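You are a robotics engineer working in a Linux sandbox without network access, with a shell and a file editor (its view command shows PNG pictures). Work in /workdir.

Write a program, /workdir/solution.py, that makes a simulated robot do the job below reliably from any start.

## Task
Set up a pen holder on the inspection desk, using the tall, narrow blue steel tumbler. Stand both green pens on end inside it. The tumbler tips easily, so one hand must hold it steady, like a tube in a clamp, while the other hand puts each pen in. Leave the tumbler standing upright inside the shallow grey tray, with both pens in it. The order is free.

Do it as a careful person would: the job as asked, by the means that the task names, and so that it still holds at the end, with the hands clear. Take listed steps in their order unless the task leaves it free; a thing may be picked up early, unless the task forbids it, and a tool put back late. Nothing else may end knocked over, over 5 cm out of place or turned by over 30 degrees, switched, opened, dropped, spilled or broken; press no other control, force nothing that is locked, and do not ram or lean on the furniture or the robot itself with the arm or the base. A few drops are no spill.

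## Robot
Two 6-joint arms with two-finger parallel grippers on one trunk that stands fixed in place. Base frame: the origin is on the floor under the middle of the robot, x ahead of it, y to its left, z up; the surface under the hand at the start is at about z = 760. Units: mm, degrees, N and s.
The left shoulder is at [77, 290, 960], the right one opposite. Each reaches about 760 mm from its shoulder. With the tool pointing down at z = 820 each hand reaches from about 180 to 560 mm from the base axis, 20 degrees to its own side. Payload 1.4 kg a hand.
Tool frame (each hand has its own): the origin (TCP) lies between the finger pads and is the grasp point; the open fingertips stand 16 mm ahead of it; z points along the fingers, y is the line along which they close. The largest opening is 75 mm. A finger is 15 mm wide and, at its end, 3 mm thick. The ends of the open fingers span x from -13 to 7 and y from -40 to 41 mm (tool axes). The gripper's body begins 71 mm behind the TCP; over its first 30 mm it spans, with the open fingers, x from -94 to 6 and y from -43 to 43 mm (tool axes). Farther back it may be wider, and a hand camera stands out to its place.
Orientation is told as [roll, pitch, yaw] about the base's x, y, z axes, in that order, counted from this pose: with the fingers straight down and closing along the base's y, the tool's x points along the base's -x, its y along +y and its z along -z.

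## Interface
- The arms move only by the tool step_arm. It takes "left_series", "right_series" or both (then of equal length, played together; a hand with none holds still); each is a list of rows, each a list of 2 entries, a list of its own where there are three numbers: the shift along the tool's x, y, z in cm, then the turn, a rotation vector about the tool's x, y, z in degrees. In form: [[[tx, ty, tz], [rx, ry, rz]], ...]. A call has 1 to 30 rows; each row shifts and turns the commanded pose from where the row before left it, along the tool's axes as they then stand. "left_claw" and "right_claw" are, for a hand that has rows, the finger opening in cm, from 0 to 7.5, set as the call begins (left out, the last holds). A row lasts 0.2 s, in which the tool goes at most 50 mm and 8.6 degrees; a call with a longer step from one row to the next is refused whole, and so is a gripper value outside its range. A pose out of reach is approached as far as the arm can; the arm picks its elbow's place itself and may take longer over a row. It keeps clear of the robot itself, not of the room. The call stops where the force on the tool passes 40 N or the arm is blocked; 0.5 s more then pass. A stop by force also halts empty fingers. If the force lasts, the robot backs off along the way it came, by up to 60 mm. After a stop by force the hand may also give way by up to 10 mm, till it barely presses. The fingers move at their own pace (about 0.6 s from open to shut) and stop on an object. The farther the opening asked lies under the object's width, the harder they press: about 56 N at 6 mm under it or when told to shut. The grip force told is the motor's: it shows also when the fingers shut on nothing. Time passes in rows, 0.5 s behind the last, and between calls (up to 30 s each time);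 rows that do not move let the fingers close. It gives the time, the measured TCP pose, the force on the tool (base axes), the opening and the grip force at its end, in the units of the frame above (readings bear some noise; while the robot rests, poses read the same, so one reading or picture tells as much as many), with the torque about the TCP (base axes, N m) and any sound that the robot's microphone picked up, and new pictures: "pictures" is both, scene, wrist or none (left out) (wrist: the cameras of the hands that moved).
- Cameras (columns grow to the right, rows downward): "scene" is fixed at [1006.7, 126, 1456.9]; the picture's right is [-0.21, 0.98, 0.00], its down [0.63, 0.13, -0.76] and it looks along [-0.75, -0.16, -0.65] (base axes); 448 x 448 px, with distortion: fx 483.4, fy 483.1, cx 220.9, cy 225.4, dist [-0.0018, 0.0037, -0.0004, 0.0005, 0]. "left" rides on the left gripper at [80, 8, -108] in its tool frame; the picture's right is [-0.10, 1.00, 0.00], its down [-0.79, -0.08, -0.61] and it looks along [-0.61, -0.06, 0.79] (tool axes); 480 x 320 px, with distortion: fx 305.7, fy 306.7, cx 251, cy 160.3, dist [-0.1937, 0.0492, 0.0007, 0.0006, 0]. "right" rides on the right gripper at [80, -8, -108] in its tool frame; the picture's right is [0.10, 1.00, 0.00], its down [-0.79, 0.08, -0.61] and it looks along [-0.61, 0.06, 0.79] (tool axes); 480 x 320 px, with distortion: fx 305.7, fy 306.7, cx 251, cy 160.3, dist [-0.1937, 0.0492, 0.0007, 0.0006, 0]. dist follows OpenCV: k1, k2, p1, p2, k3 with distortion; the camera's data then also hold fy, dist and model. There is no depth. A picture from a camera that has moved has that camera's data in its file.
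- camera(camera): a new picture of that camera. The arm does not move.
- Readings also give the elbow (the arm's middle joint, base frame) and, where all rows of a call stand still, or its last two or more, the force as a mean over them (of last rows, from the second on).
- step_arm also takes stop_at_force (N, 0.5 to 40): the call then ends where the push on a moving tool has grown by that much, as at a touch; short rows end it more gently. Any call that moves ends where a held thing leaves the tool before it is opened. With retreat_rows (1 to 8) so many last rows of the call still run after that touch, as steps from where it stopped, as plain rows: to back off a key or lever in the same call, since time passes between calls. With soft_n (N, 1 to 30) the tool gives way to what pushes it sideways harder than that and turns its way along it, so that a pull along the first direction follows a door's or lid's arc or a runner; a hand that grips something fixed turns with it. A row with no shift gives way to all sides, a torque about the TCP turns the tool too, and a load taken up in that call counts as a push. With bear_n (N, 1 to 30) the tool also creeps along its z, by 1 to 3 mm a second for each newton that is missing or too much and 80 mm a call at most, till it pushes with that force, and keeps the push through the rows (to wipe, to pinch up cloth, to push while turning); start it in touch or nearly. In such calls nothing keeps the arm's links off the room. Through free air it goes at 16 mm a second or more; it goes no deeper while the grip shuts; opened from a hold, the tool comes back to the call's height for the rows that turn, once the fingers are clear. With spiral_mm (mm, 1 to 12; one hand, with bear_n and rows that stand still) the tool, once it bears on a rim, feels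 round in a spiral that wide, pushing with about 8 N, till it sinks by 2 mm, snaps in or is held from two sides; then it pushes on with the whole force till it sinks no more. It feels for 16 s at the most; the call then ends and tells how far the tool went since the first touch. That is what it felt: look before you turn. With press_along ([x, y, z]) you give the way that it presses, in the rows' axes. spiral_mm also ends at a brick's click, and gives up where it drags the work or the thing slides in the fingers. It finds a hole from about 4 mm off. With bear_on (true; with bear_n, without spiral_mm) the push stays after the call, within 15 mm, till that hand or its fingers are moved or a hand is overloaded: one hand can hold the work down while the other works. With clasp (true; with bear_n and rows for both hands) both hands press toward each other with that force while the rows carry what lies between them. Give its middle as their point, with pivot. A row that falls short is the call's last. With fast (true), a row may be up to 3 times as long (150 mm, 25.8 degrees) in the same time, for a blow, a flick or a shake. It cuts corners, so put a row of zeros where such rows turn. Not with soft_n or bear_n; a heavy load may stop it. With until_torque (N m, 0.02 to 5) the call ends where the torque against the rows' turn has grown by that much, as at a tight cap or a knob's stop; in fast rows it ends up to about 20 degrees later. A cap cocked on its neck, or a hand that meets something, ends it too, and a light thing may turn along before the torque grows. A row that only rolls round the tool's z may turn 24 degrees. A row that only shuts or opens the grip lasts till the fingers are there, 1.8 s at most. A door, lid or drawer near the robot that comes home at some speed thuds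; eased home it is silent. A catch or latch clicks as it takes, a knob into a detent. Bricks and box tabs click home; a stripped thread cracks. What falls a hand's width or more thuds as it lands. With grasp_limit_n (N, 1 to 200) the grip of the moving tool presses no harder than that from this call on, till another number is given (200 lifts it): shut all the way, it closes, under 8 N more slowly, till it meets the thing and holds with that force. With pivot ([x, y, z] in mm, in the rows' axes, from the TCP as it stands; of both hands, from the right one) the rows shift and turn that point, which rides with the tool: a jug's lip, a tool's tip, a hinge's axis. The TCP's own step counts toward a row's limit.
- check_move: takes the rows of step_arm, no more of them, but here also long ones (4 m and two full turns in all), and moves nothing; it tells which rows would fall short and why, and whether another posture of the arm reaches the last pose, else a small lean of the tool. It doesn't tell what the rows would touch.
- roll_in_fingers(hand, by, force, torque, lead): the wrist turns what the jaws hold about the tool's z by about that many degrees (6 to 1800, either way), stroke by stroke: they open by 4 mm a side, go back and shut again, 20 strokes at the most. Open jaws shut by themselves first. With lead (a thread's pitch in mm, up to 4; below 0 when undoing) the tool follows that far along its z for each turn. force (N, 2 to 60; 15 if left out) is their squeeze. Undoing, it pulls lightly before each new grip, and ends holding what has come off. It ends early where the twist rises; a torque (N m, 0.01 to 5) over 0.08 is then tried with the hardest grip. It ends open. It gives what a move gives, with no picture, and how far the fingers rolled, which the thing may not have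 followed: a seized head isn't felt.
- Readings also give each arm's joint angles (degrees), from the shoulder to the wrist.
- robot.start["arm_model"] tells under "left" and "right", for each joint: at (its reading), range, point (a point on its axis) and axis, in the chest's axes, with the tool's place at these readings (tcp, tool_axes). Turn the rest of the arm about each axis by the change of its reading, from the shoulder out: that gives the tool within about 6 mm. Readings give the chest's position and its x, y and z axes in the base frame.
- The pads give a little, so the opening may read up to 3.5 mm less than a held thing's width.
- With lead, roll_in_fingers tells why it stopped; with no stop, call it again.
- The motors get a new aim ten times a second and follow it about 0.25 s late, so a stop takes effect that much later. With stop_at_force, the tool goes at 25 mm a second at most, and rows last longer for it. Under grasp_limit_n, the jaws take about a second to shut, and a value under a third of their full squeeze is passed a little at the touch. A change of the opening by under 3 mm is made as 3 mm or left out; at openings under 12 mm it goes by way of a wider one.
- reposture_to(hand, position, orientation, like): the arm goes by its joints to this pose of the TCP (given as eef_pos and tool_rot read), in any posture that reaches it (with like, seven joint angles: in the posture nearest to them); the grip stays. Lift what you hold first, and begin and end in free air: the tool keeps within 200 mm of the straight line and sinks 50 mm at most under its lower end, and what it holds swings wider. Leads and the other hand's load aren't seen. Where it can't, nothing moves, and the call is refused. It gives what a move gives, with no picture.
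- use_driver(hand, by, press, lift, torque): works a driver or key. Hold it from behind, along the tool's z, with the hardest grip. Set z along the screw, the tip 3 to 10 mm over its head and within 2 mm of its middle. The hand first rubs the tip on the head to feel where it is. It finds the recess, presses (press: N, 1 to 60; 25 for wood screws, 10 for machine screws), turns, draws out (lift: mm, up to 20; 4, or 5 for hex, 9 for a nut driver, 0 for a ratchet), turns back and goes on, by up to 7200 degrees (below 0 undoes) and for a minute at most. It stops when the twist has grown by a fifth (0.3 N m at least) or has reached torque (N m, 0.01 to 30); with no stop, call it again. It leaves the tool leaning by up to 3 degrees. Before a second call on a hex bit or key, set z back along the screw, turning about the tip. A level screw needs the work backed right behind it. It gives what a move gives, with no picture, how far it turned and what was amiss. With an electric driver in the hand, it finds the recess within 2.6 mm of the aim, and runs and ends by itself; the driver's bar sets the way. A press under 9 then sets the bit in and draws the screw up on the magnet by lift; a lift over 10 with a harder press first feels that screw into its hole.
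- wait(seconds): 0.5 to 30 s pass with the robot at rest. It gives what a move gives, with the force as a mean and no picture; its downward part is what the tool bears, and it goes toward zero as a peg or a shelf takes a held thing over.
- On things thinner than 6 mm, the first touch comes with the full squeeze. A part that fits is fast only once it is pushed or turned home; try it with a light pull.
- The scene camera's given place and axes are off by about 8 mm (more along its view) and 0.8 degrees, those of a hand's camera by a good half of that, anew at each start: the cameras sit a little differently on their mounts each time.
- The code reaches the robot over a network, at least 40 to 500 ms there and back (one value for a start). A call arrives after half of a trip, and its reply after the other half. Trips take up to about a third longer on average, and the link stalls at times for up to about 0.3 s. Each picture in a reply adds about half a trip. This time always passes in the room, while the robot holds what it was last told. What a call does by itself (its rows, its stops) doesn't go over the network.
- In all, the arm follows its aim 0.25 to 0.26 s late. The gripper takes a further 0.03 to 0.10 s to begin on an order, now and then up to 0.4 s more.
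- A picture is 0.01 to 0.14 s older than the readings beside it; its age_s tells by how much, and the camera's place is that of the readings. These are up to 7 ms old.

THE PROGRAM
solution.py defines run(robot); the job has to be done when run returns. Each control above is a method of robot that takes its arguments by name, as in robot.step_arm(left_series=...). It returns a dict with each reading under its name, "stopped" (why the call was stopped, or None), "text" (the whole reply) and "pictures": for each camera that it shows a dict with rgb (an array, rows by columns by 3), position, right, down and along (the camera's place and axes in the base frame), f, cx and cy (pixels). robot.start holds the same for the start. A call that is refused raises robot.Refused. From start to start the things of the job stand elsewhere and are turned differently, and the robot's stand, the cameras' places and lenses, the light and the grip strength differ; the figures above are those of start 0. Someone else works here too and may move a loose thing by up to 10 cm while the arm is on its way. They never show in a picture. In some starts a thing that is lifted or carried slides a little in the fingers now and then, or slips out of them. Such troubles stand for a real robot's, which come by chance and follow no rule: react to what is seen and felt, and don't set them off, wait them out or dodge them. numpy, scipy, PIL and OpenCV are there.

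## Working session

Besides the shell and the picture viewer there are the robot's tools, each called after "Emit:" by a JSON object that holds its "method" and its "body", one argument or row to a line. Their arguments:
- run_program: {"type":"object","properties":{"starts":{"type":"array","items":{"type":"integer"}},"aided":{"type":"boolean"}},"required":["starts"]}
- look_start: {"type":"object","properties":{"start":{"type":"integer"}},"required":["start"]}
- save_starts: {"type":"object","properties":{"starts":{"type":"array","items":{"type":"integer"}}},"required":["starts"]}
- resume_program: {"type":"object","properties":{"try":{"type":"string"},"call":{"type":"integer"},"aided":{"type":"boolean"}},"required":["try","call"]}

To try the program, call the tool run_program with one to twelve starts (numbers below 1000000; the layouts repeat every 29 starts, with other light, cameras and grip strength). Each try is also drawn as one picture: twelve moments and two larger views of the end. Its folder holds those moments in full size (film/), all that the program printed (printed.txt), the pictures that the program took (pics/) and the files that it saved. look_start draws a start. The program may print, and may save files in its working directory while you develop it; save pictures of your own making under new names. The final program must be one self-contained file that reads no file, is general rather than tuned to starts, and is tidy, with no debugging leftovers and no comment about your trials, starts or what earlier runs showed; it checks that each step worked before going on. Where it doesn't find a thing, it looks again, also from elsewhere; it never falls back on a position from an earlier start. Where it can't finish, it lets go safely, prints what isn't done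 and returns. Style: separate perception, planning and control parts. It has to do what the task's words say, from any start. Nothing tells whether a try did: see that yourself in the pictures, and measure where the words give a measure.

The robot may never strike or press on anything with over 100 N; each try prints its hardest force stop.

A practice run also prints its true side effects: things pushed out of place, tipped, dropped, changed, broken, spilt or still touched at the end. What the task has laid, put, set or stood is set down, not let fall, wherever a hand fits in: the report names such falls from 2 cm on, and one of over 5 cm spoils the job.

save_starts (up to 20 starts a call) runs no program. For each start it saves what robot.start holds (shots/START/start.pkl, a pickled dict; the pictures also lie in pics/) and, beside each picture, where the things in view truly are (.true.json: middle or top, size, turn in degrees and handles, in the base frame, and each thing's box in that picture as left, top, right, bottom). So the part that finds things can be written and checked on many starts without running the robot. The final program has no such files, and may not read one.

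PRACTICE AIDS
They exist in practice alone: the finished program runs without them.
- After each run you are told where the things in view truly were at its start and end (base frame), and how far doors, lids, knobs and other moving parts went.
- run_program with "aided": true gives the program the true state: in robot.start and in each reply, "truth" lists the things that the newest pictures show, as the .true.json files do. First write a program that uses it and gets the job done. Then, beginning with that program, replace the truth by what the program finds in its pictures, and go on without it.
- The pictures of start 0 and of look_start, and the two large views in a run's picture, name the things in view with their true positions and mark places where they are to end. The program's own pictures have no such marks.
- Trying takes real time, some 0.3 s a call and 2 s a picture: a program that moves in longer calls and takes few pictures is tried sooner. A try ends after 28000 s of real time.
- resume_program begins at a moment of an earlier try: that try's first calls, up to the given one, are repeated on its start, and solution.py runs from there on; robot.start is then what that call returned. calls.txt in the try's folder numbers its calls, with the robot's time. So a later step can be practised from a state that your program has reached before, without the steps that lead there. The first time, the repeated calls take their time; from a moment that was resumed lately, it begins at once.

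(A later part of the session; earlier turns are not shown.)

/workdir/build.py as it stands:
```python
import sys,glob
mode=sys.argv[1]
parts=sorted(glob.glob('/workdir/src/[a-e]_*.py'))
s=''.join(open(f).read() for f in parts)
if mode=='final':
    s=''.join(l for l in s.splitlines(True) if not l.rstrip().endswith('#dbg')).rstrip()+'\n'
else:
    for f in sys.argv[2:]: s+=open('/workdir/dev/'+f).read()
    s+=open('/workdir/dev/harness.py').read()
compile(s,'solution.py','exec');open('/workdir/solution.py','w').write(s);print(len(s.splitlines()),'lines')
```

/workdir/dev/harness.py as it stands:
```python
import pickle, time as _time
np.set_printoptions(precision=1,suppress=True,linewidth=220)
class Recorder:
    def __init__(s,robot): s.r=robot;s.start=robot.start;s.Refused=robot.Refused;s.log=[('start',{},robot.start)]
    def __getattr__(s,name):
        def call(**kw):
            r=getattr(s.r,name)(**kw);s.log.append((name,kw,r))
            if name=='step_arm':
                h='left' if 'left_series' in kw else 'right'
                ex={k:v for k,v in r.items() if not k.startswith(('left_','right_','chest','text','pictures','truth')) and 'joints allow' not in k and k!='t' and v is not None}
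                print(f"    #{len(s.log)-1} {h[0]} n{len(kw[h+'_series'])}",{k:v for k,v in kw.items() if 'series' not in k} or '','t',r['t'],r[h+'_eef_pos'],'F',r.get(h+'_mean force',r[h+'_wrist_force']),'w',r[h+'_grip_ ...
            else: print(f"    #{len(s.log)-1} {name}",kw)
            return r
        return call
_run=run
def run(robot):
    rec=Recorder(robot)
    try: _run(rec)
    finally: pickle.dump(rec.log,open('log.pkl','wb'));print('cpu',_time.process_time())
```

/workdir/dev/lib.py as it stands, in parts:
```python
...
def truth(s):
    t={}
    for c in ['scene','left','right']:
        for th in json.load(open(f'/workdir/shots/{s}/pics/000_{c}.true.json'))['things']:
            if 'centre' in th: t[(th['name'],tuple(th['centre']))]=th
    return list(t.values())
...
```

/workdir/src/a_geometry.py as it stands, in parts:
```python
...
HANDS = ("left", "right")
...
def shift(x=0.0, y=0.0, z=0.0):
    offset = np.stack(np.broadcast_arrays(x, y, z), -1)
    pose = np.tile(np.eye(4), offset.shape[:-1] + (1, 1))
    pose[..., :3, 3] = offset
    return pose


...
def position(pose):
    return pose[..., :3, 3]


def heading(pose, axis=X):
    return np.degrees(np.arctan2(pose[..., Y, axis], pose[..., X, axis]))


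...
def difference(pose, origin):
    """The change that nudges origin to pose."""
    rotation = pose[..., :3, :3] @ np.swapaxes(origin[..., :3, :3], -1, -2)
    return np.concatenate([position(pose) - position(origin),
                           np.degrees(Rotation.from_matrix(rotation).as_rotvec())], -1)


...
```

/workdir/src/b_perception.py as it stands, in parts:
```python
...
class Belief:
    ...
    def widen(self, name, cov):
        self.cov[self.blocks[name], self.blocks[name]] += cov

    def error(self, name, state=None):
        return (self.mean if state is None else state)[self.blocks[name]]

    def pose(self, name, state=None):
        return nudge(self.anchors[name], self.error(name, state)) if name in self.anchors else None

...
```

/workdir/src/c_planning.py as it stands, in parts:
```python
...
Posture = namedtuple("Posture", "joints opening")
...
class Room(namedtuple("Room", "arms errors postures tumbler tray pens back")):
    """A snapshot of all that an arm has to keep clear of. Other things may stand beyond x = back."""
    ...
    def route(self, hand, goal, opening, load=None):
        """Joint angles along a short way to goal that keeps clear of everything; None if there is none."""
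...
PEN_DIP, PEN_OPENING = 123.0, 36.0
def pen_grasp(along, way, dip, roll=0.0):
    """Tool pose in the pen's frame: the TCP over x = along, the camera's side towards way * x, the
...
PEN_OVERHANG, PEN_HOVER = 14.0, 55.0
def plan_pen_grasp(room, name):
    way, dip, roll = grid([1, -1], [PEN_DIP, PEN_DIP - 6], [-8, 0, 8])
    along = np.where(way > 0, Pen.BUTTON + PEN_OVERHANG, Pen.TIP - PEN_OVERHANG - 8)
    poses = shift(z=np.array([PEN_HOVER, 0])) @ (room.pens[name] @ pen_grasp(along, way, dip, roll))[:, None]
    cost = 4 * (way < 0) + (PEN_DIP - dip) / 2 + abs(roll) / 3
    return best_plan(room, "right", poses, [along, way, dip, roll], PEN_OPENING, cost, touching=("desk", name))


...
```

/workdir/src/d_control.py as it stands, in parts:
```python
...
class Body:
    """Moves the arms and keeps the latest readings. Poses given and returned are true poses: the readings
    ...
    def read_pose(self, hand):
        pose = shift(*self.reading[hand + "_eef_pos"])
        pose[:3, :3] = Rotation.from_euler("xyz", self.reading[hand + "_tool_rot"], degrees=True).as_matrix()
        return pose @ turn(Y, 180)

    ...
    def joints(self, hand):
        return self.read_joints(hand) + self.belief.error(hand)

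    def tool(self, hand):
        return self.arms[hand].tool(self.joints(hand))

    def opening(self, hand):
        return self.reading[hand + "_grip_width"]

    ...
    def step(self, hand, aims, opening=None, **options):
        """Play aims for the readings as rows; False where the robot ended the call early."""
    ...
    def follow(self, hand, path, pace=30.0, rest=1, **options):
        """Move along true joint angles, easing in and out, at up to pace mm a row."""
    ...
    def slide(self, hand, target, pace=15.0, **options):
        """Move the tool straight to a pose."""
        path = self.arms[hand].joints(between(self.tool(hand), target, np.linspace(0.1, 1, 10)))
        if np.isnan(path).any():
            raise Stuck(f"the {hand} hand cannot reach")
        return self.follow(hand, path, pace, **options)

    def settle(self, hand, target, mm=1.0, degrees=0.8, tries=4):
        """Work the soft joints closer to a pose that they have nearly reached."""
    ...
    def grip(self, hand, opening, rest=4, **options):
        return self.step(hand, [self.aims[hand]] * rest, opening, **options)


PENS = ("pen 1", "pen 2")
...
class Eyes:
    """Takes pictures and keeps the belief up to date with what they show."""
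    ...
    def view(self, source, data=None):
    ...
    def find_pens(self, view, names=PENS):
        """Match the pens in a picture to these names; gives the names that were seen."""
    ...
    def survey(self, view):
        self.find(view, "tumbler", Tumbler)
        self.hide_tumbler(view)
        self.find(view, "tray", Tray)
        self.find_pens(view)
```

```bash
cd /workdir && ls runs/006_start10 runs/006_start10/film && cat runs/006_start10/printed.txt | tail -70 && cat mont.py
```

```text
runs/006_start10:
calls.txt
film
film.png
log.pkl
pics
printed.txt
solution.py

runs/006_start10/film:
00_0s.png
01_5s.png
02_11s.png
03_11s.png
04_17s.png
05_23s.png
06_24s.png
07_29s.png
08_34s.png
09_34s.png
10_40s.png
11_42s.png
  tumbler in tool [-1.2  0.9  0.  -0.2 -0.2 -0.3]
      settle [  2.2 -38.9   0.   -0.2  -0.2  -0.3]
    #9 l n5  t 16.5 [419.7, -9.4, 905.3] F [-2.7, 2.3, 2.1] w 75.0 0.1 
      settle [ 2.5 -0.  -1.2 -0.1 -0.2 -0. ]
    #10 l n3  t 17.8 [422.6, -10.1, 902.4] F [-3.7, 1.6, 1.5] w 75.0 0.0 
      settle [-0.3  0.6  1.8 -0.1 -0.3 -0. ]
    #11 l n3  t 19.1 [424.4, -10.2, 904.4] F [1.4, -1.3, 0.1] w 75.0 0.0 
      settle [-2.2  0.7 -0.1  0.2  0.5 -0.2]
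    #12 l n3  t 20.4 [423.0, -10.3, 903.9] F [1.3, -0.2, -0.7] w 75.0 0.0 
      settle end [-0.8  0.8  0.4  0.2  0.2 -0.2]
    #13 camera {'camera': 'left'}
      fuse tumbler share 0.82/36 surprise 20 
  err left [  5.5   0.6 -13.9   1.3   3.4   0.5]
  tumbler in tool [-1.9  2.8 -2.4  0.4  0.3 -0.3]
    #14 l n6 {'grasp_limit_n': 30, 'left_claw': 0.0} t 23.2 [422.2, -9.9, 903.5] F [1.13, -0.64, 0.1] w 65.8 26.2 
    #15 camera {'camera': 'left'}
    #16 camera {'camera': 'scene'}
      fuse tumbler share 0.85/85 surprise 3 
      fuse tray share 0.95/41 surprise 2 
      fuse pen 1 share 1.00/36 surprise 1 
      fuse pen 2 share 1.00/36 surprise 1 
pen 1 [ 319.3 -211.   765.4] Plan(score=np.float64(-7.319822891296368), joints=array([[ -8.1,  37.5, 104.3,  61.1,  65.5,  44.5],
       [ -8.1,  45.6, 105.6,  51.7,  65.5,  44.5]]), choice=[np.float64(-36.5), np.int64(1), np.float64(123.0), np.int64(0)])
    #17 r n14 {'right_claw': 3.6} t 27.5 [345.0, -234.0, 827.8] F [-0.2, 0.7, 1.5] w 36.0 0.1 
      settle [-1.8 -0.8 -2.9  0.4  0.7 -0.8]
    #18 r n3  t 28.8 [342.1, -235.7, 824.3] F [0.9, 0.6, 1.4] w 36.0 0.0 
      settle [ 1.1  0.7  0.6  0.2 -0.   0.1]
    #19 camera {'camera': 'right'}
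      adopt pen 1 [ 387.5 -189.7  754.8]
      fuse pen 1 share 0.83/30 surprise 18 
  err right [-5.4 -7.1  7.4  1.8 -3.   0.5]
      settle [ 72.6  16.9 -40.7  -0.1   0.2   3.7]
    #20 r n8  t 31.5 [411.7, -218.4, 781.5] F [-7.2, 0.6, 2.2] w 36.0 0.1 
      settle [-0.7  2.6 -0.9 -0.4 -0.1  0.5]
    #21 r n3  t 32.8 [410.9, -214.8, 780.9] F [-3.1, 0.6, 0.9] w 36.0 0.1 
      settle [ 0.  -1.  -0.4 -0.3 -0.3  0.2]
    #22 camera {'camera': 'right'}
      fuse pen 1 share 0.94/34 surprise 22 
  err right [ 1.  -4.5 -4.7  0.8 -1.2  1.6]
      settle [ 4.2 -9.7  6.9  1.1 -1.9 -0.8]
    #23 r n3  t 34.4 [412.1, -222.2, 779.6] F [3.3, -0.5, -1.8] w 36.0 0.1 
      settle [ 3.1 -2.3  8.3  0.4 -1.1 -0.3]
    #24 r n3  t 35.7 [415.3, -225.2, 787.6] F [6.4, 0.8, -2.0] w 36.0 0.1 
      settle [-0.2  0.8  0.2  0.4  0.2 -0.2]
    #25 r n6 {'bear_n': 2, 'press_along': [-0.5379007272947629, 0.0009028688885805181, 0.8430077060166976]} t 37.5 [418.8, -225.5, 779.3] F [-0.15, 0.45, 1.37] w 36.0 0.0 
  touch [-3.7  1.1  0.6  0.5  1.5 -0.1]
    #26 camera {'camera': 'right'}
    #27 r n4 {'right_claw': 0.0} t 39.5 [418.3, -225.5, 778.6] F [-3.37, 0.83, 2.13] w 9.0 54.1 
    #28 camera {'camera': 'right'}
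[[ 0.8  0.   0.5 28.6]
 [ 0.  -1.   0.  -1.9]
 [ 0.5 -0.  -0.8 28.3]
 [ 0.   0.   0.   1. ]]
    #29 r n6  t 41.4 [414.3, -225.9, 828.2] F [-0.8, 0.0, -3.1] w 0.0 42.1 {'stopped': 'stopped in row 6 (right hand): the held thing left the tool; the commanded pose is now the measured one', 'stopped in row 6 (right hand)': 'the held thing left the tool; the commanded pose is now the measured one'}
    #30 camera {'camera': 'right'}
front [25.3 -2.  -1.3]
None
cpu 4.531714902
Traceback (most recent call last):
  File "solution.py", line 1118, in run
    try: _run(rec)
         ~~~~^^^^^
  File "solution.py", line 1092, in run
    pl=best_plan(room(),'right',poses,[A],10,load=load,touching=('tumbler',));print(pl);a=pl.choice[0]
                                                                                          ^^^^^^^^^
AttributeError: 'NoneType' object has no attribute 'choice'
import sys,cv2,numpy as np
def mont(files,out,cols,scale=1.0,labels=None):
    ims=[cv2.imread(f) if isinstance(f,str) else f for f in files]
    h=max(i.shape[0] for i in ims);w=max(i.shape[1] for i in ims)
    rows=(len(ims)+cols-1)//cols
    M=np.zeros((rows*h,cols*w,3),np.uint8)
    for k,i in enumerate(ims):
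        i=i.copy()
        if labels: cv2.putText(i,str(labels[k]),(4,16),0,0.55,(0,0,255),2)
        M[k//cols*h:k//cols*h+i.shape[0],k%cols*w:k%cols*w+i.shape[1]]=i
    if scale!=1: M=cv2.resize(M,None,fx=scale,fy=scale,interpolation=cv2.INTER_AREA if scale<1 else cv2.INTER_CUBIC)
    cv2.imwrite(out,M)
if __name__=='__main__':
    mont(sys.argv[4:],sys.argv[1],int(sys.argv[2]),float(sys.argv[3]),[f.split('/')[-1][:-4] for f in sys.argv[4:]])
def logmont(items,out,cols,scale=1.0):
    import pickle
    L=[];N=[];C={}
    for run,i,c in items:
        if run not in C: C[run]=pickle.load(open(f'/workdir/runs/{run}/log.pkl','rb'))
        L.append(np.ascontiguousarray(C[run][i][2]['pictures'][c]['rgb'][...,::-1]));N.append(f'{run[-4:]} {i}')
    mont(L,out,cols,scale,N)
```

View /workdir/start0/pics/000_scene.png

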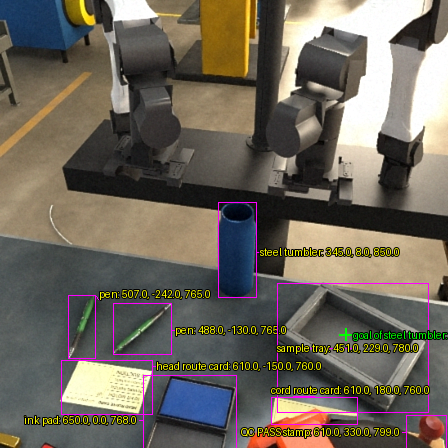

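```bash
cd /workdir && cat > dev/g1.py <<'E'
exec(open('/workdir/dev/lib.py').read())
class R: pass
for s in range(29):
    r=R();r.start=pickle.load(open(f'/workdir/shots/{s}/start.pkl','rb'))
    body=Body(r);B=body.belief
    tr=truth(s)
    import io,contextlib
    with contextlib.redirect_stdout(io.StringIO()):
        eyes=Eyes(body)
        for c in('scene','left','right'): eyes.survey(eyes.view(c,r.start['pictures'][c]))
    room=Room(body.arms,{h:B.error(h) for h in HANDS},{h:Posture(body.joints(h),body.opening(h)) for h in HANDS},B.pose('tumbler'),B.pose('tray'),{n:B.pose(n) for n in PENS if n in B.anchors},600)
    out=[]
    for n in room.pens:
        pl=plan_pen_grasp(room,n);p=room.pens[n]
        out.append((position(p)[:2].round().tolist(),round(float(heading(p))),None if pl is None else [float(v) for v in pl.choice]))
    print(s,position(room.tumbler)[:2].round(),None if room.tray is None else position(room.tray)[:2].round(),out)
E
python3 dev/g1.py; python3 - <<'E'
import json
print(json.dumps(json.load(open('/workdir/shots/0/pics/000_scene.true.json')))[:2500])
E
```

```text
0 [347.  15.] [455. 234.] [([484.0, -237.0], 6, None), ([507.0, -135.0], 152, None)]
1 [348.  96.] [370. 369.] [([306.0, -145.0], -143, [-36.5, 1.0, 117.0, 0.0]), ([422.0, -74.0], 95, [-36.5, 1.0, 123.0, 0.0])]
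2 [566.  14.] [490. 198.] [([421.0, -63.0], 59, None), ([556.0, -98.0], -84, [69.5, -1.0, 117.0, 8.0])]
3 [568. -64.] [519. 215.] [([426.0, -25.0], -76, [69.5, -1.0, 123.0, 0.0]), ([492.0, -367.0], 135, None)]
4 [310.  65.] [380. 307.] [([294.0, -145.0], -66, [69.5, -1.0, 117.0, 0.0]), ([384.0, -303.0], -125, [-36.5, 1.0, 117.0, 0.0])]
5 [526.  40.] [435. 207.] [([341.0, -100.0], -102, [69.5, -1.0, 123.0, 0.0]), ([475.0, -235.0], 106, [-36.5, 1.0, 117.0, 0.0])]
6 [361.  35.] [435. 196.] [([444.0, -305.0], -11, None), ([510.0, -111.0], 112, [-36.5, 1.0, 117.0, -8.0])]
7 [501. -41.] [424. 119.] [([374.0, -171.0], 59, None), ([407.0, -332.0], 120, [-36.5, 1.0, 117.0, -8.0])]
8 [497. -82.] [445. 299.] [([332.0, -317.0], -56, [-36.5, 1.0, 123.0, 0.0]), ([431.0, -229.0], -1, None)]
9 [402.  23.] [440. 330.] [([367.0, -236.0], -133, [69.5, -1.0, 123.0, 0.0]), ([494.0, -116.0], 175, None)]
10 [425.  -3.] [357. 277.] [([318.0, -209.0], 122, [-36.5, 1.0, 123.0, 0.0]), ([443.0, -361.0], 66, [-36.5, 1.0, 123.0, 0.0])]
11 [393. 135.] [429. 323.] [([385.0, -342.0], 7, None), ([384.0, -105.0], -160, None)]
12 [343.  78.] [417. 351.] [([351.0, -165.0], -39, [-36.5, 1.0, 123.0, 0.0]), ([517.0, -76.0], -142, None)]
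13 [ 558. -137.] [544. 260.] [([432.0, -146.0], -85, [69.5, -1.0, 117.0, 0.0]), ([469.0, -319.0], -142, None)]
14 [323.  20.] [337. 248.] [([350.0, -147.0], -161, None), ([406.0, -290.0], -85, [69.5, -1.0, 123.0, 0.0])]
15 [423.  -4.] [524. 274.] [([428.0, -308.0], 10, None), ([515.0, -35.0], -74, [69.5, -1.0, 117.0, 8.0])]
16 [ 465. -167.] [428. 249.] [([360.0, -110.0], 109, None), ([392.0, -262.0], -109, [69.5, -1.0, 123.0, 0.0])]
17 [487. -25.] [444. 189.] [([372.0, -415.0], 87, [-36.5, 1.0, 123.0, 0.0]), ([418.0, -156.0], 13, None)]
18 [493. -28.] [467. 197.] [([488.0, -204.0], -175, None), ([555.0, -68.0], -95, [69.5, -1.0, 117.0, 0.0])]
19 [446.  66.] [421. 232.] [([364.0, -257.0], -4, None), ([381.0, -12.0], -33, [-36.5, 1.0, 123.0, 0.0])]
20 [463. -16.] [480. 191.] [([391.0, -222.0], -34, [-36.5, 1.0, 123.0, 0.0]), ([465.0, -82.0], -176, None)]
21 [ 506. -109.] None [([591.0, -118.0], 76, None), ([616.0, -427.0], 85, None)]
22 [452.  16.] [484. 249.] [([444.0, -263.0], -20, None), ([463.0, -116.0], -44, None)]
23 [452.  58.] [420. 386.] [([499.0, -74.0], -151, None), ([392.0, -308.0], 113, [-36.5, 1.0, 123.0, 0.0])]
24 [403.  19.] [523. 354.] [([507.0, -100.0], -158, None), ([380.0, -255.0], -37, [-36.5, 1.0, 123.0, 0.0])]
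25 [425.  32.] [374. 350.] [([330.0, -84.0], -44, [-36.5, 1.0, 123.0, 0.0]), ([479.0, -238.0], 158, None)]
26 [461. -34.] [422. 180.] [([469.0, -263.0], 2, None), ([331.0, -53.0], 105, [-36.5, 1.0, 123.0, 0.0])]
27 [467.  75.] [414. 298.] [([379.0, -171.0], -155, None), ([393.0, -377.0], -103, [-36.5, 1.0, 123.0, 0.0])]
28 [502. 107.] [460. 270.] [([409.0, -27.0], -25, [-36.5, 1.0, 123.0, 0.0]), ([438.0, -198.0], -124, [69.5, -1.0, 123.0, -8.0])]
{"time_s": 0.0, "things": [{"name": "steel tumbler", "centre": [345.0, 8.0, 850.0], "size": [68.0, 68.0, 180.0], "yaw": 156.0, "tilt": 0, "foot_top_z": [760.0, 940.0], "box": [218, 202, 256, 297]}, {"name": "pen", "centre": [507.0, -242.0, 765.0], "size": [142.0, 12.0, 10.0], "yaw": 7.0, "tilt": 0, "foot_top_z": [760.0, 770.0], "box": [68, 295, 95, 358]}, {"name": "flask", "top": [345.0, 8.0, 768.0], "size": [47.0, 47.0], "yaw": 156.0}, {"name": "pen", "centre": [488.0, -130.0, 765.0], "size": [142.0, 12.0, 10.0], "yaw": 154.0, "tilt": 0, "foot_top_z": [760.0, 770.0], "box": [113, 303, 171, 354]}, {"name": "sample tray", "top": [451.0, 229.0, 768.0], "size": [160.0, 110.0], "yaw": 63.0}, {"name": "sample tray", "centre": [451.0, 229.0, 780.0], "size": [200.0, 150.0, 40.0], "yaw": 63.0, "tilt": 0, "foot_top_z": [760.0, 800.0], "box": [277, 283, 428, 412]}, {"name": "head route card", "centre": [610.0, -150.0, 760.0], "size": [127.0, 76.0, 0.0], "yaw": -87.0, "tilt": 0, "foot_top_z": [760.0, 760.0], "box": [61, 360, 152, 414]}, {"name": "cord route card", "centre": [610.0, 180.0, 760.0], "size": [127.0, 76.0, 0.0], "yaw": -90.0, "tilt": 0, "foot_top_z": [760.0, 760.0], "box": [271, 397, 357, 424]}, {"name": "ink pad", "centre": [650.0, 0.0, 768.0], "size": [110.0, 144.0, 16.0], "yaw": -90.0, "tilt": 0, "foot_top_z": [760.0, 776.0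], "box": [143, 375, 236, 454]}, {"name": "QC PASS stamp", "centre": [610.0, 330.0, 799.0], "size": [62.0, 32.0, 78.0], "yaw": -90.0, "tilt": 0, "foot_top_z": [760.0, 838.0], "handles": [[610.0, 330.0, 820.0]], "box": [406, 415, 446, 454]}, {"name": "qc desk right drawer", "centre": [544.0, -248.0, 604.0], "handles": [[294.0, -248.0, 630.0]], "moves": "slides", "axis": [-1.0, 0.0, 0.0], "now": 0.0, "shut_open": [0.0, 427.0]}]}
```

```bash
cd /workdir && cat > dev/exp5.py <<'E'
def run(robot):
    body=Body(robot);eyes=Eyes(body);B=body.belief
    for c in('scene','left','right'): eyes.survey(eyes.view(c,robot.start['pictures'][c]))
    def room():
        return Room(body.arms,{h:B.error(h) for h in HANDS},{h:Posture(body.joints(h),body.opening(h)) for h in HANDS},B.pose('tumbler'),B.pose('tray'),{n:B.pose(n) for n in PENS if n in B.anchors},600)
    def go(h,q,w,load=None):
        p=room().route(h,q,w,load);assert p is not None;body.follow(h,p[1:],opening=w)
    def err(h): print('  err',h,difference(body.tool(h),body.read_pose(h)))
    def tr(tag):
        print('  TRUTH',tag,[(t['centre'],t['yaw'],t['tilt'],t['foot_top_z']) for t in robot.log[-1][2].get('truth',[]) if t['name']=='pen'])
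    for name in PENS:
        pl=plan_pen_grasp(room(),name);print(name,B.pose(name)[:3,3],pl)
        if pl is None: continue
        go('right',pl.joints[0],PEN_OPENING)
        for extra,force in((0,200),(0,15),(8,200)):
            ch=list(pl.choice);ch[0]+=extra*ch[1];g=pen_grasp(*ch);print('VARIANT',name,ch,force)
            for h in(PEN_HOVER,20):
                body.settle('right',shift(z=h)@B.pose(name)@g,2,1.5,2);eyes.find_pens(eyes.view('right'),[name]);err('right')
            tr('before');print('  believed',position(B.pose(name)@shift(20.5)),heading(B.pose(name)))
            body.settle('right',shift(z=8)@B.pose(name)@g)
            down=body.tool('right')[Z,:3]*-1
            body.step('right',[body.aims['right']]*6,bear_n=2,press_along=down.tolist())
            print('  touch',difference(B.pose(name)@g,body.tool('right')))
            body.grip('right',0,6,grasp_limit_n=force);eyes.view('right');tr('gripped')
            low=body.tool('right')
            body.slide('right',shift(z=70)@low);eyes.view('right');tr('lifted');print('  RESULT',body.opening('right'))
            body.grip('right',0,10);eyes.view('right');tr('later')
            body.slide('right',shift(z=8)@low)
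            if body.opening('right')>3: body.step('right',[body.aims['right']]*6,bear_n=2,press_along=down.tolist())
            body.grip('right',PEN_OPENING,3,grasp_limit_n=200)
            body.slide('right',shift(z=PEN_HOVER)@low)
            B.widen(name,np.diag([5,5,0,0,0,4])**2)
E
python3 build.py dev exp5.py
```

```text
1103 lines
```

Emit:
{"method": "run_program", "body": {
  "starts": [1,4,10],
  "aided": true
}}

```text
start 1: the program crashed; ended at 137 s after 86 calls; force stops 0; side effects: none; picture: runs/007_start1/film.png
truly, at the start (base frame, mm): steel tumbler middle [351.0, 95.0, 850.0], turned 67.0 degrees; pen middle [294.0, -161.0, 765.0], turned -143.0 degrees; flask top [351.0, 95.0, 768.0], turned 67.0 degrees; pen middle [426.0, -55.0, 765.0], turned 95.0 degrees; sample tray top [370.0, 371.0, 768.0], turned -11.0 degrees; sample tray middle [370.0, 371.0, 780.0], turned -11.0 degrees; head route card middle [560.0, -50.0, 760.0], turned -87.0 degrees; cord route card middle [560.0, 280.0, 760.0], turned -90.0 degrees; QC PASS stamp middle [560.0, 430.0, 799.0], turned -90.0 degrees; ink pad middle [600.0, 100.0, 768.0], turned -90.0 degrees; qc desk right drawer middle [494.0, -147.0, 604.0], slid to 0.0 (shut 0.0, open 427.0)
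truly, at the end (base frame, mm): steel tumbler middle [351.0, 95.0, 850.0], turned 67.0 degrees; pen middle [348.0, -242.0, 766.0], turned -128.0 degrees; flask top [351.0, 95.0, 768.0], turned 67.0 degrees; pen middle [429.0, -52.0, 765.0], turned 95.0 degrees; sample tray top [370.0, 371.0, 768.0], turned -11.0 degrees; head route card middle [560.0, -50.0, 760.0], turned -87.0 degrees; ink pad middle [600.0, 100.0, 768.0], turned -90.0 degrees; sample tray middle [370.0, 371.0, 780.0], turned -11.0 degrees; grey rag middle [632.0, -375.0, 773.0], its own corners [[604.0, -283.0, 761.0], [666.0, -365.0, 762.0], [652.0, -488.0, 764.0], [543.0, -383.0, 762.0]], 38% lying open; cord route card middle [560.0, 280.0, 760.0], turned -90.0 degrees; rotor middle [790.0, -10.0, 779.0], turned -75.0 degrees; QC PASS stamp middle [560.0, 430.0, 799.0], turned -90.0 degrees
truly, parts that move: qc desk right drawer slides from 0 (shut) to 427 (open) mm: 0 at the start, 0 to 0 on the way, 0 at the end
], 95.0, 16, [810.0, 826.0])]
  RESULT 10.1
    #76 r n10 {'right_claw': 0.0} t 122.8 [423.4, -109.3, 835.0] F [0.17, -0.57, -2.13] w 10.1 49.3 
    #77 camera {'camera': 'right'}
  TRUTH later [([348.0, -242.0, 766.0], -128.0, 108, [759.0, 773.0]), ([417.0, -54.0, 818.0], 95.0, 16, [811.0, 826.0])]
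    #78 r n6  t 125.3 [433.7, -108.9, 797.5] F [1.9, -0.1, 0.4] w 10.1 50.2 
    #79 r n6 {'bear_n': 2, 'press_along': [-0.4608545268482053, 0.004407234170043479, 0.8874647493678197]} t 127.3 [435.0, -108.8, 781.5] F [-1.38, 0.24, 2.56] w 9.9 50.2 
    #80 r n3 {'grasp_limit_n': 200, 'right_claw': 3.6} t 128.9 [439.2, -108.3, 782.4] F [-0.87, 0.31, 2.01] w 36.0 0.1 
    #81 r n6  t 131.0 [420.7, -111.5, 822.9] F [-0.1, -0.1, -2.1] w 36.0 0.0 
VARIANT pen 2 [np.float64(-36.5), np.int64(1), np.float64(117.0), np.int64(0)] 15
      settle [ 8.6  1.3 15.1  0.1 -2.7 -0.2]
    #82 r n4  t 132.6 [428.9, -109.8, 839.9] F [2.1, -0.5, -2.5] w 36.0 0.0 
      settle [ 0.2 -0.5 -1.7 -0.3 -0.2 -0.3]
    #83 camera {'camera': 'right'}
      fuse pen 2 share 0.97/32 surprise 11 
  err right [-4.2 -2.1 -7.7 -1.8  0.4  1.7]
      settle [  3.4   3.  -36.   -0.1  -0.3  -0.9]
    #84 r n5  t 135.0 [436.9, -107.5, 814.9] F [-0.1, -0.3, 1.4] w 36.0 0.1 
      settle [ -4.5   0.7 -10.6  -0.4   1.7  -0.1]
    #85 r n3  t 136.4 [432.1, -107.5, 802.4] F [-1.4, -0.6, 0.4] w 36.0 0.0 
      settle end [ 0.5  0.8  1.8 -0.  -0.3  0.1]
    #86 camera {'camera': 'right'}
      fuse pen 2 share 0.81/29 surprise 22 
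  err right [-4.  -2.1 -5.3 -1.6  0.3  1.5]
  TRUTH before [([348.0, -242.0, 766.0], -128.0, 108, [759.0, 773.0]), ([429.0, -52.0, 765.0], 95.0, 18, [759.0, 772.0])]
  believed [426.9 -93.  765.6] -85.73372645264786
      settle [  -5.5   73.4  -12.9   -0.3    0.3 -179.6]
cpu 3.86506948
Traceback (most recent call last):
  File "solution.py", line 1102, in run
    try: _run(rec)
         ~~~~^^^^^
  File "solution.py", line 1072, in run
    body.settle('right',shift(z=8)@B.pose(name)@g)
    ~~~~~~~~~~~^^^^^^^^^^^^^^^^^^^^^^^^^^^^^^^^^^^
  File "solution.py", line 926, in settle
    self.slide(hand, target)
    ~~~~~~~~~~^^^^^^^^^^^^^^
  File "solution.py", line 916, in slide
    raise Stuck(f"the {hand} hand cannot reach")
<run_path>.Stuck: the right hand cannot reach

start 4: the program ran to its end; ended at 164 s after 116 calls; force stops 0; side effects: none; picture: runs/007_start4/film.png
truly, at the start (base frame, mm): steel tumbler middle [315.0, 68.0, 850.0], turned 85.0 degrees; pen middle [376.0, -317.0, 765.0], turned -124.0 degrees; flask top [315.0, 68.0, 768.0], turned 85.0 degrees; pen middle [306.0, -162.0, 765.0], turned -66.0 degrees; sample tray top [384.0, 311.0, 768.0], turned 98.0 degrees; head route card middle [560.0, -100.0, 760.0], turned -87.0 degrees; sample tray middle [384.0, 311.0, 780.0], turned 98.0 degrees; ink pad middle [600.0, 50.0, 768.0], turned -90.0 degrees; cord route card middle [560.0, 230.0, 760.0], turned -90.0 degrees; qc desk right drawer middle [494.0, -198.0, 604.0], slid to 0.0 (shut 0.0, open 427.0); carbon brush middle [680.0, -210.0, 767.0], turned -93.0 degrees; rocker switch middle [690.0, -130.0, 774.0], turned -102.0 degrees; ball bearing middle [700.0, -80.0, 764.0], turned -111.0 degrees
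truly, at the end (base frame, mm): steel tumbler middle [315.0, 68.0, 850.0], turned 85.0 degrees; pen middle [396.0, -315.0, 765.0], turned -123.0 degrees; pen middle [313.0, -260.0, 765.0], turned -68.0 degrees; sample tray top [384.0, 311.0, 768.0], turned 98.0 degrees; head route card middle [560.0, -100.0, 760.0], turned -87.0 degrees; qc desk right drawer middle [494.0, -198.0, 604.0], slid to 0.0 (shut 0.0, open 427.0); grey rag middle [632.0, -425.0, 773.0], its own corners [[604.0, -333.0, 761.0], [666.0, -415.0, 762.0], [652.0, -538.0, 764.0], [543.0, -433.0, 762.0]], 38% lying open; rocker switch middle [690.0, -130.0, 774.0], turned -102.0 degrees; sample tray middle [384.0, 311.0, 780.0], turned 98.0 degrees; ball bearing middle [700.0, -80.0, 764.0], turned -111.0 degrees; ink pad middle [600.0, 50.0, 768.0], turned -90.0 degrees; ball bearing middle [710.0, -40.0, 764.0], turned -120.0 degrees; cord route card middle [560.0, 230.0, 760.0], turned -90.0 degrees; float middle [810.0, -450.0, 786.0], turned -30.0 degrees; rotor middle [790.0, -60.0, 779.0], turned -75.0 degrees
truly, parts that move: qc desk right drawer slides from 0 (shut) to 427 (open) mm: 0 at the start, 0 to 0 on the way, 0 at the end
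 w 36.2 0.0 
      settle [-0.4  0.4 -5.8  0.1  0.8 -0.4]
    #100 r n3  t 142.0 [411.1, -281.6, 799.4] F [-2.7, -0.7, 0.9] w 36.2 0.0 
      settle end [-1.1  0.9 -0.8  0.2  0.4 -0.3]
    #101 camera {'camera': 'right'}
      fuse pen 2 share 0.97/35 surprise 9 
  err right [-0.6 -2.6 -0.7 -3.2  3.7  1.7]
  TRUTH before [([389.0, -317.0, 765.0], -123.0, 0, [760.0, 770.0]), ([313.0, -260.0, 765.0], -68.0, 0, [760.0, 770.0])]
  believed [ 382.1 -322.5  765.1] -123.73558511010015
      settle [ -1.2   2.4 -14.9  -0.4   0.5  -0.1]
    #102 r n3  t 143.7 [411.6, -280.1, 786.4] F [-1.0, -1.1, 1.1] w 36.2 0.1 
      settle [-1.4  1.  -1.6 -0.2  0.2  0.1]
    #103 r n3  t 144.9 [411.8, -278.8, 784.6] F [-0.7, -0.3, 2.2] w 36.2 0.1 
      settle [-1.5 -0.3  0.3 -0.2  0.4  0.1]
    #104 r n3  t 146.2 [409.9, -278.6, 782.7] F [1.6, -1.0, 1.4] w 36.2 0.1 
      settle [ 0.3 -0.5  2.1  0.  -0.2  0. ]
    #105 r n3  t 147.5 [408.8, -279.2, 782.5] F [1.9, -0.8, 1.0] w 36.2 0.1 
      settle end [ 1.4  0.1  2.3  0.1 -0.4 -0. ]
    #106 r n6 {'bear_n': 2, 'press_along': [-0.45891945129410644, -0.0043377082778227015, 0.8884672878113254]} t 149.3 [409.4, -278.6, 772.6] F [-2.42, -1.18, 2.9] w 36.2 0.1 
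  touch [ 1.  -0.4  4.4  0.1 -0.2  0. ]
    #107 r n6 {'grasp_limit_n': 200, 'right_claw': 0.0} t 151.6 [409.7, -278.2, 772.5] F [-1.39, -1.1, 2.7] w 10.8 59.4 
    #108 camera {'camera': 'right'}
  TRUTH gripped [([391.0, -318.0, 765.0], -124.0, 6, [760.0, 771.0]), ([313.0, -260.0, 765.0], -68.0, 0, [760.0, 770.0])]
    #109 r n7  t 154.0 [403.3, -279.3, 826.0] F [0.5, 0.8, -2.5] w 10.8 60.4 
    #110 camera {'camera': 'right'}
  TRUTH lifted [([384.0, -319.0, 819.0], -124.0, 7, [811.0, 826.0]), ([313.0, -260.0, 765.0], -68.0, 0, [760.0, 770.0])]
  RESULT 10.8
    #111 r n10 {'right_claw': 0.0} t 156.9 [403.4, -279.3, 826.2] F [0.78, -0.04, -2.26] w 10.8 60.3 
    #112 camera {'camera': 'right'}
  TRUTH later [([384.0, -319.0, 819.0], -123.0, 7, [812.0, 826.0]), ([313.0, -260.0, 765.0], -68.0, 0, [760.0, 770.0])]
    #113 r n6  t 159.0 [414.5, -277.5, 792.4] F [2.2, 0.6, 1.6] w 10.8 59.9 
    #114 r n6 {'bear_n': 2, 'press_along': [-0.45891945129410644, -0.0043377082778227015, 0.8884672878113254]} t 160.9 [415.8, -276.2, 774.9] F [-2.39, -0.74, 2.34] w 10.8 59.8 
    #115 r n3 {'grasp_limit_n': 200, 'right_claw': 3.6} t 162.4 [415.4, -276.5, 774.3] F [-1.66, -0.49, 1.41] w 36.0 0.0 
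    #116 r n6  t 164.3 [405.0, -278.6, 815.7] F [0.5, 0.4, -2.1] w 36.0 0.1 
cpu 4.575934959

start 10: the program ran to its end; ended at 182 s after 120 calls; force stops 0; side effects: none; picture: runs/007_start10/film.png
truly, at the start (base frame, mm): steel tumbler middle [429.0, 4.0, 850.0], turned -140.0 degrees; pen middle [458.0, -338.0, 765.0], turned 67.0 degrees; flask top [429.0, 4.0, 768.0], turned -140.0 degrees; pen middle [312.0, -186.0, 765.0], turned 123.0 degrees; sample tray top [365.0, 286.0, 768.0], turned -147.0 degrees; sample tray middle [365.0, 286.0, 780.0], turned -147.0 degrees; head route card middle [560.0, -150.0, 760.0], turned -87.0 degrees; cord route card middle [560.0, 180.0, 760.0], turned -90.0 degrees; ink pad middle [600.0, 0.0, 768.0], turned -90.0 degrees; QC PASS stamp middle [560.0, 330.0, 799.0], turned -90.0 degrees; qc desk right drawer middle [494.0, -248.0, 604.0], slid to 0.0 (shut 0.0, open 427.0); carbon brush middle [680.0, -260.0, 767.0], turned -93.0 degrees; rocker switch middle [690.0, -180.0, 774.0], turned -102.0 degrees; ball bearing middle [700.0, -130.0, 764.0], turned -111.0 degrees; grey rag middle [632.0, -475.0, 773.0], its own corners [[604.0, -383.0, 761.0], [666.0, -465.0, 762.0], [652.0, -588.0, 764.0], [543.0, -483.0, 762.0]], 38% lying open; carbon brush middle [720.0, -270.0, 767.0], turned -84.0 degrees
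truly, at the end (base frame, mm): steel tumbler middle [403.0, 31.0, 850.0], turned -168.0 degrees; pen middle [467.0, -344.0, 764.0], turned 70.0 degrees; flask top [403.0, 31.0, 768.0], turned -168.0 degrees; pen middle [324.0, -185.0, 764.0], turned 126.0 degrees; sample tray top [365.0, 286.0, 768.0], turned -147.0 degrees; grey rag middle [632.0, -475.0, 773.0], its own corners [[604.0, -383.0, 761.0], [666.0, -465.0, 762.0], [652.0, -588.0, 764.0], [543.0, -483.0, 762.0]], 38% lying open; sample tray middle [365.0, 286.0, 780.0], turned -147.0 degrees; qc desk right drawer middle [494.0, -248.0, 604.0], slid to 0.0 (shut 0.0, open 427.0); head route card middle [560.0, -150.0, 760.0], turned -87.0 degrees; carbon brush middle [680.0, -260.0, 767.0], turned -93.0 degrees; carbon brush middle [720.0, -270.0, 767.0], turned -84.0 degrees; cord route card middle [560.0, 180.0, 760.0], turned -90.0 degrees; rocker switch middle [690.0, -180.0, 774.0], turned -102.0 degrees; ink pad middle [600.0, 0.0, 768.0], turned -90.0 degrees; QC PASS stamp middle [560.0, 330.0, 799.0], turned -90.0 degrees; ball bearing middle [700.0, -130.0, 764.0], turned -111.0 degrees
truly, parts that move: qc desk right drawer slides from 0 (shut) to 427 (open) mm: 0 at the start, 0 to 0 on the way, 0 at the end
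9, 0.3, 1.8] w 35.5 0.0 
      settle [ -4.8   2.8 -11.    1.    1.7   0.5]
    #104 r n3  t 159.6 [439.9, -382.3, 793.8] F [0.0, 0.4, 0.9] w 35.5 0.1 
      settle end [ 1.3 -1.   1.6 -0.   0.1 -0.4]
    #105 camera {'camera': 'right'}
      fuse pen 2 share 1.00/36 surprise 7 
  err right [ 1.3  0.5 -0.4 -0.2 -0.9  0.2]
  TRUTH before [([458.0, -340.0, 765.0], 69.0, 0, [760.0, 770.0]), ([324.0, -185.0, 764.0], 126.0, 54, [756.0, 772.0])]
  believed [ 459.2 -337.4  764.9] 68.87235115560988
      settle [  0.4  -1.3 -10.4   0.   -0.3  -0.3]
    #106 r n3  t 161.2 [439.2, -382.2, 783.9] F [-1.6, 2.3, 1.7] w 35.5 0.0 
      settle [ 1.1 -1.4 -0.6 -0.2 -0.7 -0.3]
    #107 r n3  t 162.5 [441.5, -384.7, 782.6] F [-0.4, 0.5, 2.6] w 35.5 0.0 
      settle [-1.2  1.1  0.7  0.3  0.2 -0.1]
    #108 r n3  t 163.8 [438.3, -383.2, 780.6] F [0.3, 1.0, 0.3] w 35.5 0.1 
      settle [ 2.  -0.4  2.7  0.1 -0.2 -0.1]
    #109 r n3  t 165.0 [439.3, -383.0, 781.9] F [-2.5, 1.6, 0.5] w 35.5 0.1 
      settle end [ 1.  -0.6  1.4  0.1 -0.3 -0.1]
    #110 r n6 {'bear_n': 2, 'press_along': [-0.5423132202974408, 0.0037609861669491832, 0.8401679749155353]} t 166.9 [442.0, -384.5, 775.2] F [-2.23, 1.13, 3.52] w 35.5 0.6 
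  touch [-1.7  0.8  0.1  0.2  0.4  0.2]
    #111 r n6 {'grasp_limit_n': 200, 'right_claw': 0.0} t 169.0 [440.8, -383.5, 775.0] F [-2.1, 0.8, 3.9] w 11.0 53.8 
    #112 camera {'camera': 'right'}
  TRUTH gripped [([457.0, -339.0, 765.0], 70.0, 2, [760.0, 770.0]), ([324.0, -185.0, 764.0], 126.0, 54, [756.0, 772.0])]
    #113 r n7  t 171.3 [437.8, -381.7, 829.3] F [0.7, 0.1, -1.7] w 11.0 54.1 
    #114 camera {'camera': 'right'}
  TRUTH lifted [([454.0, -337.0, 818.0], 70.0, 1, [813.0, 824.0]), ([324.0, -185.0, 764.0], 126.0, 54, [756.0, 772.0])]
  RESULT 11.0
    #115 r n10 {'right_claw': 0.0} t 174.3 [438.0, -381.8, 829.5] F [0.19, -0.01, -2.14] w 11.0 54.4 
    #116 camera {'camera': 'right'}
  TRUTH later [([454.0, -337.0, 819.0], 69.0, 1, [813.0, 824.0]), ([324.0, -185.0, 764.0], 126.0, 54, [756.0, 772.0])]
    #117 r n6  t 176.4 [446.1, -386.7, 793.6] F [0.1, 0.0, 1.8] w 11.0 53.9 
    #118 r n6 {'bear_n': 2, 'press_along': [-0.5423132202974408, 0.0037609861669491832, 0.8401679749155353]} t 178.3 [445.4, -387.1, 776.6] F [-0.61, 0.38, 2.67] w 11.0 53.9 
    #119 r n3 {'grasp_limit_n': 200, 'right_claw': 3.6} t 179.8 [447.8, -387.4, 776.2] F [1.18, -1.31, 1.33] w 36.0 0.1 
    #120 r n6  t 181.7 [433.8, -378.8, 822.0] F [3.1, -2.8, -4.5] w 36.2 0.1 
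cpu 4.626741868
```

```bash
cd /workdir && for s in 1 4 10; do echo == $s; grep -E "VARIANT|RESULT|touch|TRUTH (gripped|lifted|before)|believed|stopped in|adopt" runs/007_start$s/printed.txt | sed -E 's/np\.(float64|int64)//g; s/\.0([],])/\1/g' | cut -c1-150; done | head -150
```

```text
== 1
      adopt tumbler [346.5  99.8 760. ]
      adopt tray [370.4 369.8 760. ]
      adopt pen 1 [ 306.6 -139.1  765. ]
      adopt pen 2 [420.4 -68.9 765. ]
VARIANT pen 1 [(-36.5), (1), (117.0), (0)] 200
      adopt pen 1 [ 350.5 -228.6  765.7]
  TRUTH before [([347, -246, 765], -131, 162, [759, 772]), ([426, -55, 765], 95, 0, [760, 770])]
  believed [ 339.4 -238.8  765.1] -131.3788390727727
  touch [-3.8 -0.9  0.3 -0.6  1.1 -0.1]
  TRUTH gripped [([347, -248, 765], -129, 179, [760, 770]), ([426, -55, 765], 95, 0, [760, 770])]
  TRUTH lifted [([347, -248, 765], -129, 179, [760, 770]), ([426, -55, 765], 95, 0, [760, 770])]
  RESULT 0.0
VARIANT pen 1 [(-36.5), (1), (117.0), (0)] 15
  TRUTH before [([347, -248, 765], -129, 179, [760, 770]), ([426, -55, 765], 95, 0, [760, 770])]
  believed [ 343.5 -243.   765.1] -129.5745869975513
  touch [-1.9 -1.2  3.7 -0.3  1.  -0.1]
  TRUTH gripped [([347, -250, 766], -129, 176, [760, 772]), ([426, -55, 765], 95, 0, [760, 770])]
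  TRUTH lifted [([342, -252, 824], -129, 175, [816, 832]), ([426, -55, 765], 95, 0, [760, 770])]
  RESULT 11.0
VARIANT pen 1 [(-28.5), (1), (117.0), (0)] 200
  TRUTH before [([349, -244, 766], -128, 126, [758, 774]), ([426, -55, 765], 95, 0, [760, 770])]
  believed [ 345.5 -241.   765. ] -128.14071212073492
  touch [-0.8 -0.5  0.4 -0.   0.2 -0. ]
  TRUTH gripped [([344, -242, 767], -128, 104, [759, 775]), ([426, -55, 765], 95, 0, [760, 770])]
  TRUTH lifted [([344, -243, 818], -128, 104, [811, 826]), ([426, -55, 765], 95, 0, [760, 770])]
  RESULT 9.9
VARIANT pen 2 [(-36.5), (1), (117.0), (0)] 200
  TRUTH before [([348, -242, 766], -128, 108, [759, 773]), ([426, -55, 765], 95, 0, [760, 770])]
  believed [421.  -55.2 765.6] 94.78606034881106
  touch [ 0.1 -0.4  2.6 -0.4 -0.3  0.1]
  TRUTH gripped [([348, -242, 766], -128, 108, [759, 773]), ([424, -54, 766], 95, 15, [759, 772])]
  TRUTH lifted [([348, -242, 766], -128, 108, [759, 773]), ([417, -54, 818], 95, 16, [810, 826])]
  RESULT 10.1
VARIANT pen 2 [(-36.5), (1), (117.0), (0)] 15
  TRUTH before [([348, -242, 766], -128, 108, [759, 773]), ([429, -52, 765], 95, 18, [759, 772])]
  believed [426.9 -93.  765.6] -85.73372645264786
== 4
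      adopt tumbler [324.3  59.4 760. ]
      adopt tray [385.5 302.3 760. ]
      adopt pen 1 [ 301.7 -149.2  765. ]
      adopt pen 2 [ 392.1 -306.8  765. ]
VARIANT pen 1 [(69.5), (-1), (117.0), (0)] 200
  TRUTH before [([376, -317, 765], -124, 0, [760, 770]), ([314, -260, 765], -69, 0, [760, 770])]
  believed [ 302.1 -164.   765.2] -66.32726494803654
  touch [-0.5 -1.2  0.6 -0.1 -0.  -0. ]
  TRUTH gripped [([376, -317, 765], -124, 0, [760, 770]), ([314, -260, 765], -68, 0, [760, 770])]
  TRUTH lifted [([376, -317, 765], -124, 0, [760, 770]), ([314, -260, 765], -68, 0, [760, 770])]
  RESULT 0.0
VARIANT pen 1 [(69.5), (-1), (117.0), (0)] 15
  TRUTH before [([376, -317, 765], -124, 0, [760, 770]), ([314, -260, 765], -68, 0, [760, 770])]
  believed [ 302.1 -164.   765.2] -66.32726494803654
  touch [-1.9 -0.5  0.5 -0.1  0.6 -0.2]
  TRUTH gripped [([376, -317, 765], -124, 0, [760, 770]), ([314, -260, 765], -68, 0, [760, 770])]
  TRUTH lifted [([376, -317, 765], -124, 0, [760, 770]), ([314, -260, 765], -68, 0, [760, 770])]
  RESULT 0.0
VARIANT pen 1 [(61.5), (-1), (117.0), (0)] 200
  TRUTH before [([376, -317, 765], -124, 0, [760, 770]), ([314, -260, 765], -68, 0, [760, 770])]
  believed [ 302.1 -164.   765.2] -66.32726494803654
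  touch [-3.9 -0.5  0.1  0.   1.3  0.2]
  TRUTH gripped [([376, -317, 765], -124, 0, [760, 770]), ([313, -260, 765], -68, 0, [760, 770])]
  TRUTH lifted [([376, -317, 765], -124, 0, [760, 770]), ([313, -260, 765], -68, 0, [760, 770])]
  RESULT 0.0
VARIANT pen 2 [(-36.5), (1), (117.0), (0)] 200
  TRUTH before [([376, -317, 765], -124, 0, [760, 770]), ([313, -260, 765], -68, 0, [760, 770])]
  believed [ 372.1 -319.9  765.1] -124.7552273478188
  touch [-0.5  0.1  3.9 -0.  -0.2  0. ]
  TRUTH gripped [([379, -320, 765], -123, 1, [760, 770]), ([313, -260, 765], -68, 0, [760, 770])]
  TRUTH lifted [([374, -321, 820], -123, 2, [813, 826]), ([313, -260, 765], -68, 0, [760, 770])]
  RESULT 10.8
VARIANT pen 2 [(-36.5), (1), (117.0), (0)] 15
  TRUTH before [([383, -317, 765], -123, 0, [760, 770]), ([313, -260, 765], -68, 0, [760, 770])]
  believed [ 377.3 -321.7  765.2] -123.89917253717203
  touch [-0.6 -0.8  7.9  0.2 -0.1 -0.2]
  TRUTH gripped [([384, -319, 765], -123, 4, [760, 771]), ([313, -260, 765], -68, 0, [760, 770])]
  TRUTH lifted [([378, -320, 819], -123, 5, [813, 825]), ([313, -260, 765], -68, 0, [760, 770])]
  RESULT 11.3
VARIANT pen 2 [(-28.5), (1), (117.0), (0)] 200
  TRUTH before [([389, -317, 765], -123, 0, [760, 770]), ([313, -260, 765], -68, 0, [760, 770])]
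  believed [ 382.1 -322.5  765.1] -123.73558511010015
  touch [ 1.  -0.4  4.4  0.1 -0.2  0. ]
  TRUTH gripped [([391, -318, 765], -124, 6, [760, 771]), ([313, -260, 765], -68, 0, [760, 770])]
  TRUTH lifted [([384, -319, 819], -124, 7, [811, 826]), ([313, -260, 765], -68, 0, [760, 770])]
  RESULT 10.8
== 10
      adopt tumbler [424.9  -8.4 760. ]
      adopt tray [358.2 276.3 760. ]
      adopt pen 1 [ 312.6 -213.5  765. ]
      adopt pen 2 [ 438.  -366.8  765. ]
VARIANT pen 1 [(-36.5), (1), (123.0), (0)] 200
      adopt pen 1 [ 316.1 -204.   765. ]
  TRUTH before [([458, -338, 765], 67, 0, [760, 770]), ([312, -186, 765], 123, 0, [760, 770])]
  believed [ 313.8 -188.5  765.2] 121.98332901384076
  touch [-3.2  0.   1.5  0.2  1.1  0.2]
  TRUTH gripped [([458, -338, 765], 67, 0, [760, 770]), ([313, -185, 765], 125, 2, [760, 770])]
  TRUTH lifted [([458, -338, 765], 67, 0, [760, 770]), ([310, -184, 828], 125, 3, [822, 833])]
  RESULT 10.9
VARIANT pen 1 [(-36.5), (1), (123.0), (0)] 15
  TRUTH before [([458, -338, 765], 67, 0, [760, 770]), ([318, -185, 765], 125, 0, [760, 770])]
  believed [ 315.7 -187.2  765.2] 123.95042545782782
  touch [ 0.8 -0.4  4.3  0.  -0.   0.2]
  TRUTH gripped [([458, -338, 765], 67, 0, [760, 770]), ([317, -186, 765], 124, 0, [760, 770])]
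  TRUTH lifted [([458, -338, 765], 67, 0, [760, 770]), ([312, -186, 824], 124, 0, [819, 829])]
  RESULT 11.4
VARIANT pen 1 [(-28.5), (1), (123.0), (0)] 200
  TRUTH before [([458, -338, 765], 67, 0, [760, 770]), ([320, -186, 765], 125, 0, [760, 770])]
  believed [ 316.6 -187.1  765.2] 123.98431914901403
  touch [ 0.6 -0.3  4.  -0.3 -0.2 -0.1]
  TRUTH gripped [([458, -338, 765], 67, 0, [760, 770]), ([317, -188, 765], 124, 14, [759, 772])]
    #54 r n7  t 89.5 [337.8, -225.4, 827.2] F [-0.3, 1, 0.4] w 0.0 38.0 {'stopped': 'stopped in row 6 (right hand): the held thing left the tool; the 
  TRUTH lifted [([458, -338, 765], 67, 0, [760, 770]), ([324, -186, 764], 126, 54, [756, 772])]
  RESULT 0.0
VARIANT pen 2 [(-36.5), (1), (123.0), (0)] 200
  TRUTH before [([458, -338, 765], 67, 0, [760, 770]), ([324, -185, 764], 126, 54, [756, 772])]
  believed [ 458.5 -337.9  764.9] 66.20746922254023
  touch [ 1.3 -0.2 -0.1 -0.4 -0.1 -0.1]
  TRUTH gripped [([457, -337, 765], 67, 0, [760, 770]), ([324, -185, 764], 126, 54, [756, 772])]
  TRUTH lifted [([453, -335, 820], 68, 1, [814, 825]), ([324, -185, 764], 126, 54, [756, 772])]
  RESULT 11.0
VARIANT pen 2 [(-36.5), (1), (123.0), (0)] 15
  TRUTH before [([460, -341, 765], 67, 0, [760, 770]), ([324, -185, 764], 126, 54, [756, 772])]
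  believed [ 460.3 -338.8  764.9] 67.11279536976527
  touch [-0.5  0.2  0.2  0.2  0.4  0.1]
  TRUTH gripped [([456, -339, 765], 69, 2, [760, 770]), ([324, -185, 764], 126, 54, [756, 772])]
  TRUTH lifted [([455, -337, 819], 70, 1, [814, 824]), ([324, -185, 764], 126, 54, [756, 772])]
  RESULT 11.5
VARIANT pen 2 [(-28.5), (1), (123.0), (0)] 200
  TRUTH before [([458, -340, 765], 69, 0, [760, 770]), ([324, -185, 764], 126, 54, [756, 772])]
  believed [ 459.2 -337.4  764.9] 68.87235115560988
  touch [-1.7  0.8  0.1  0.2  0.4  0.2]
  TRUTH gripped [([457, -339, 765], 70, 2, [760, 770]), ([324, -185, 764], 126, 54, [756, 772])]
  TRUTH lifted [([454, -337, 818], 70, 1, [813, 824]), ([324, -185, 764], 126, 54, [756, 772])]
  RESULT 11.0
```

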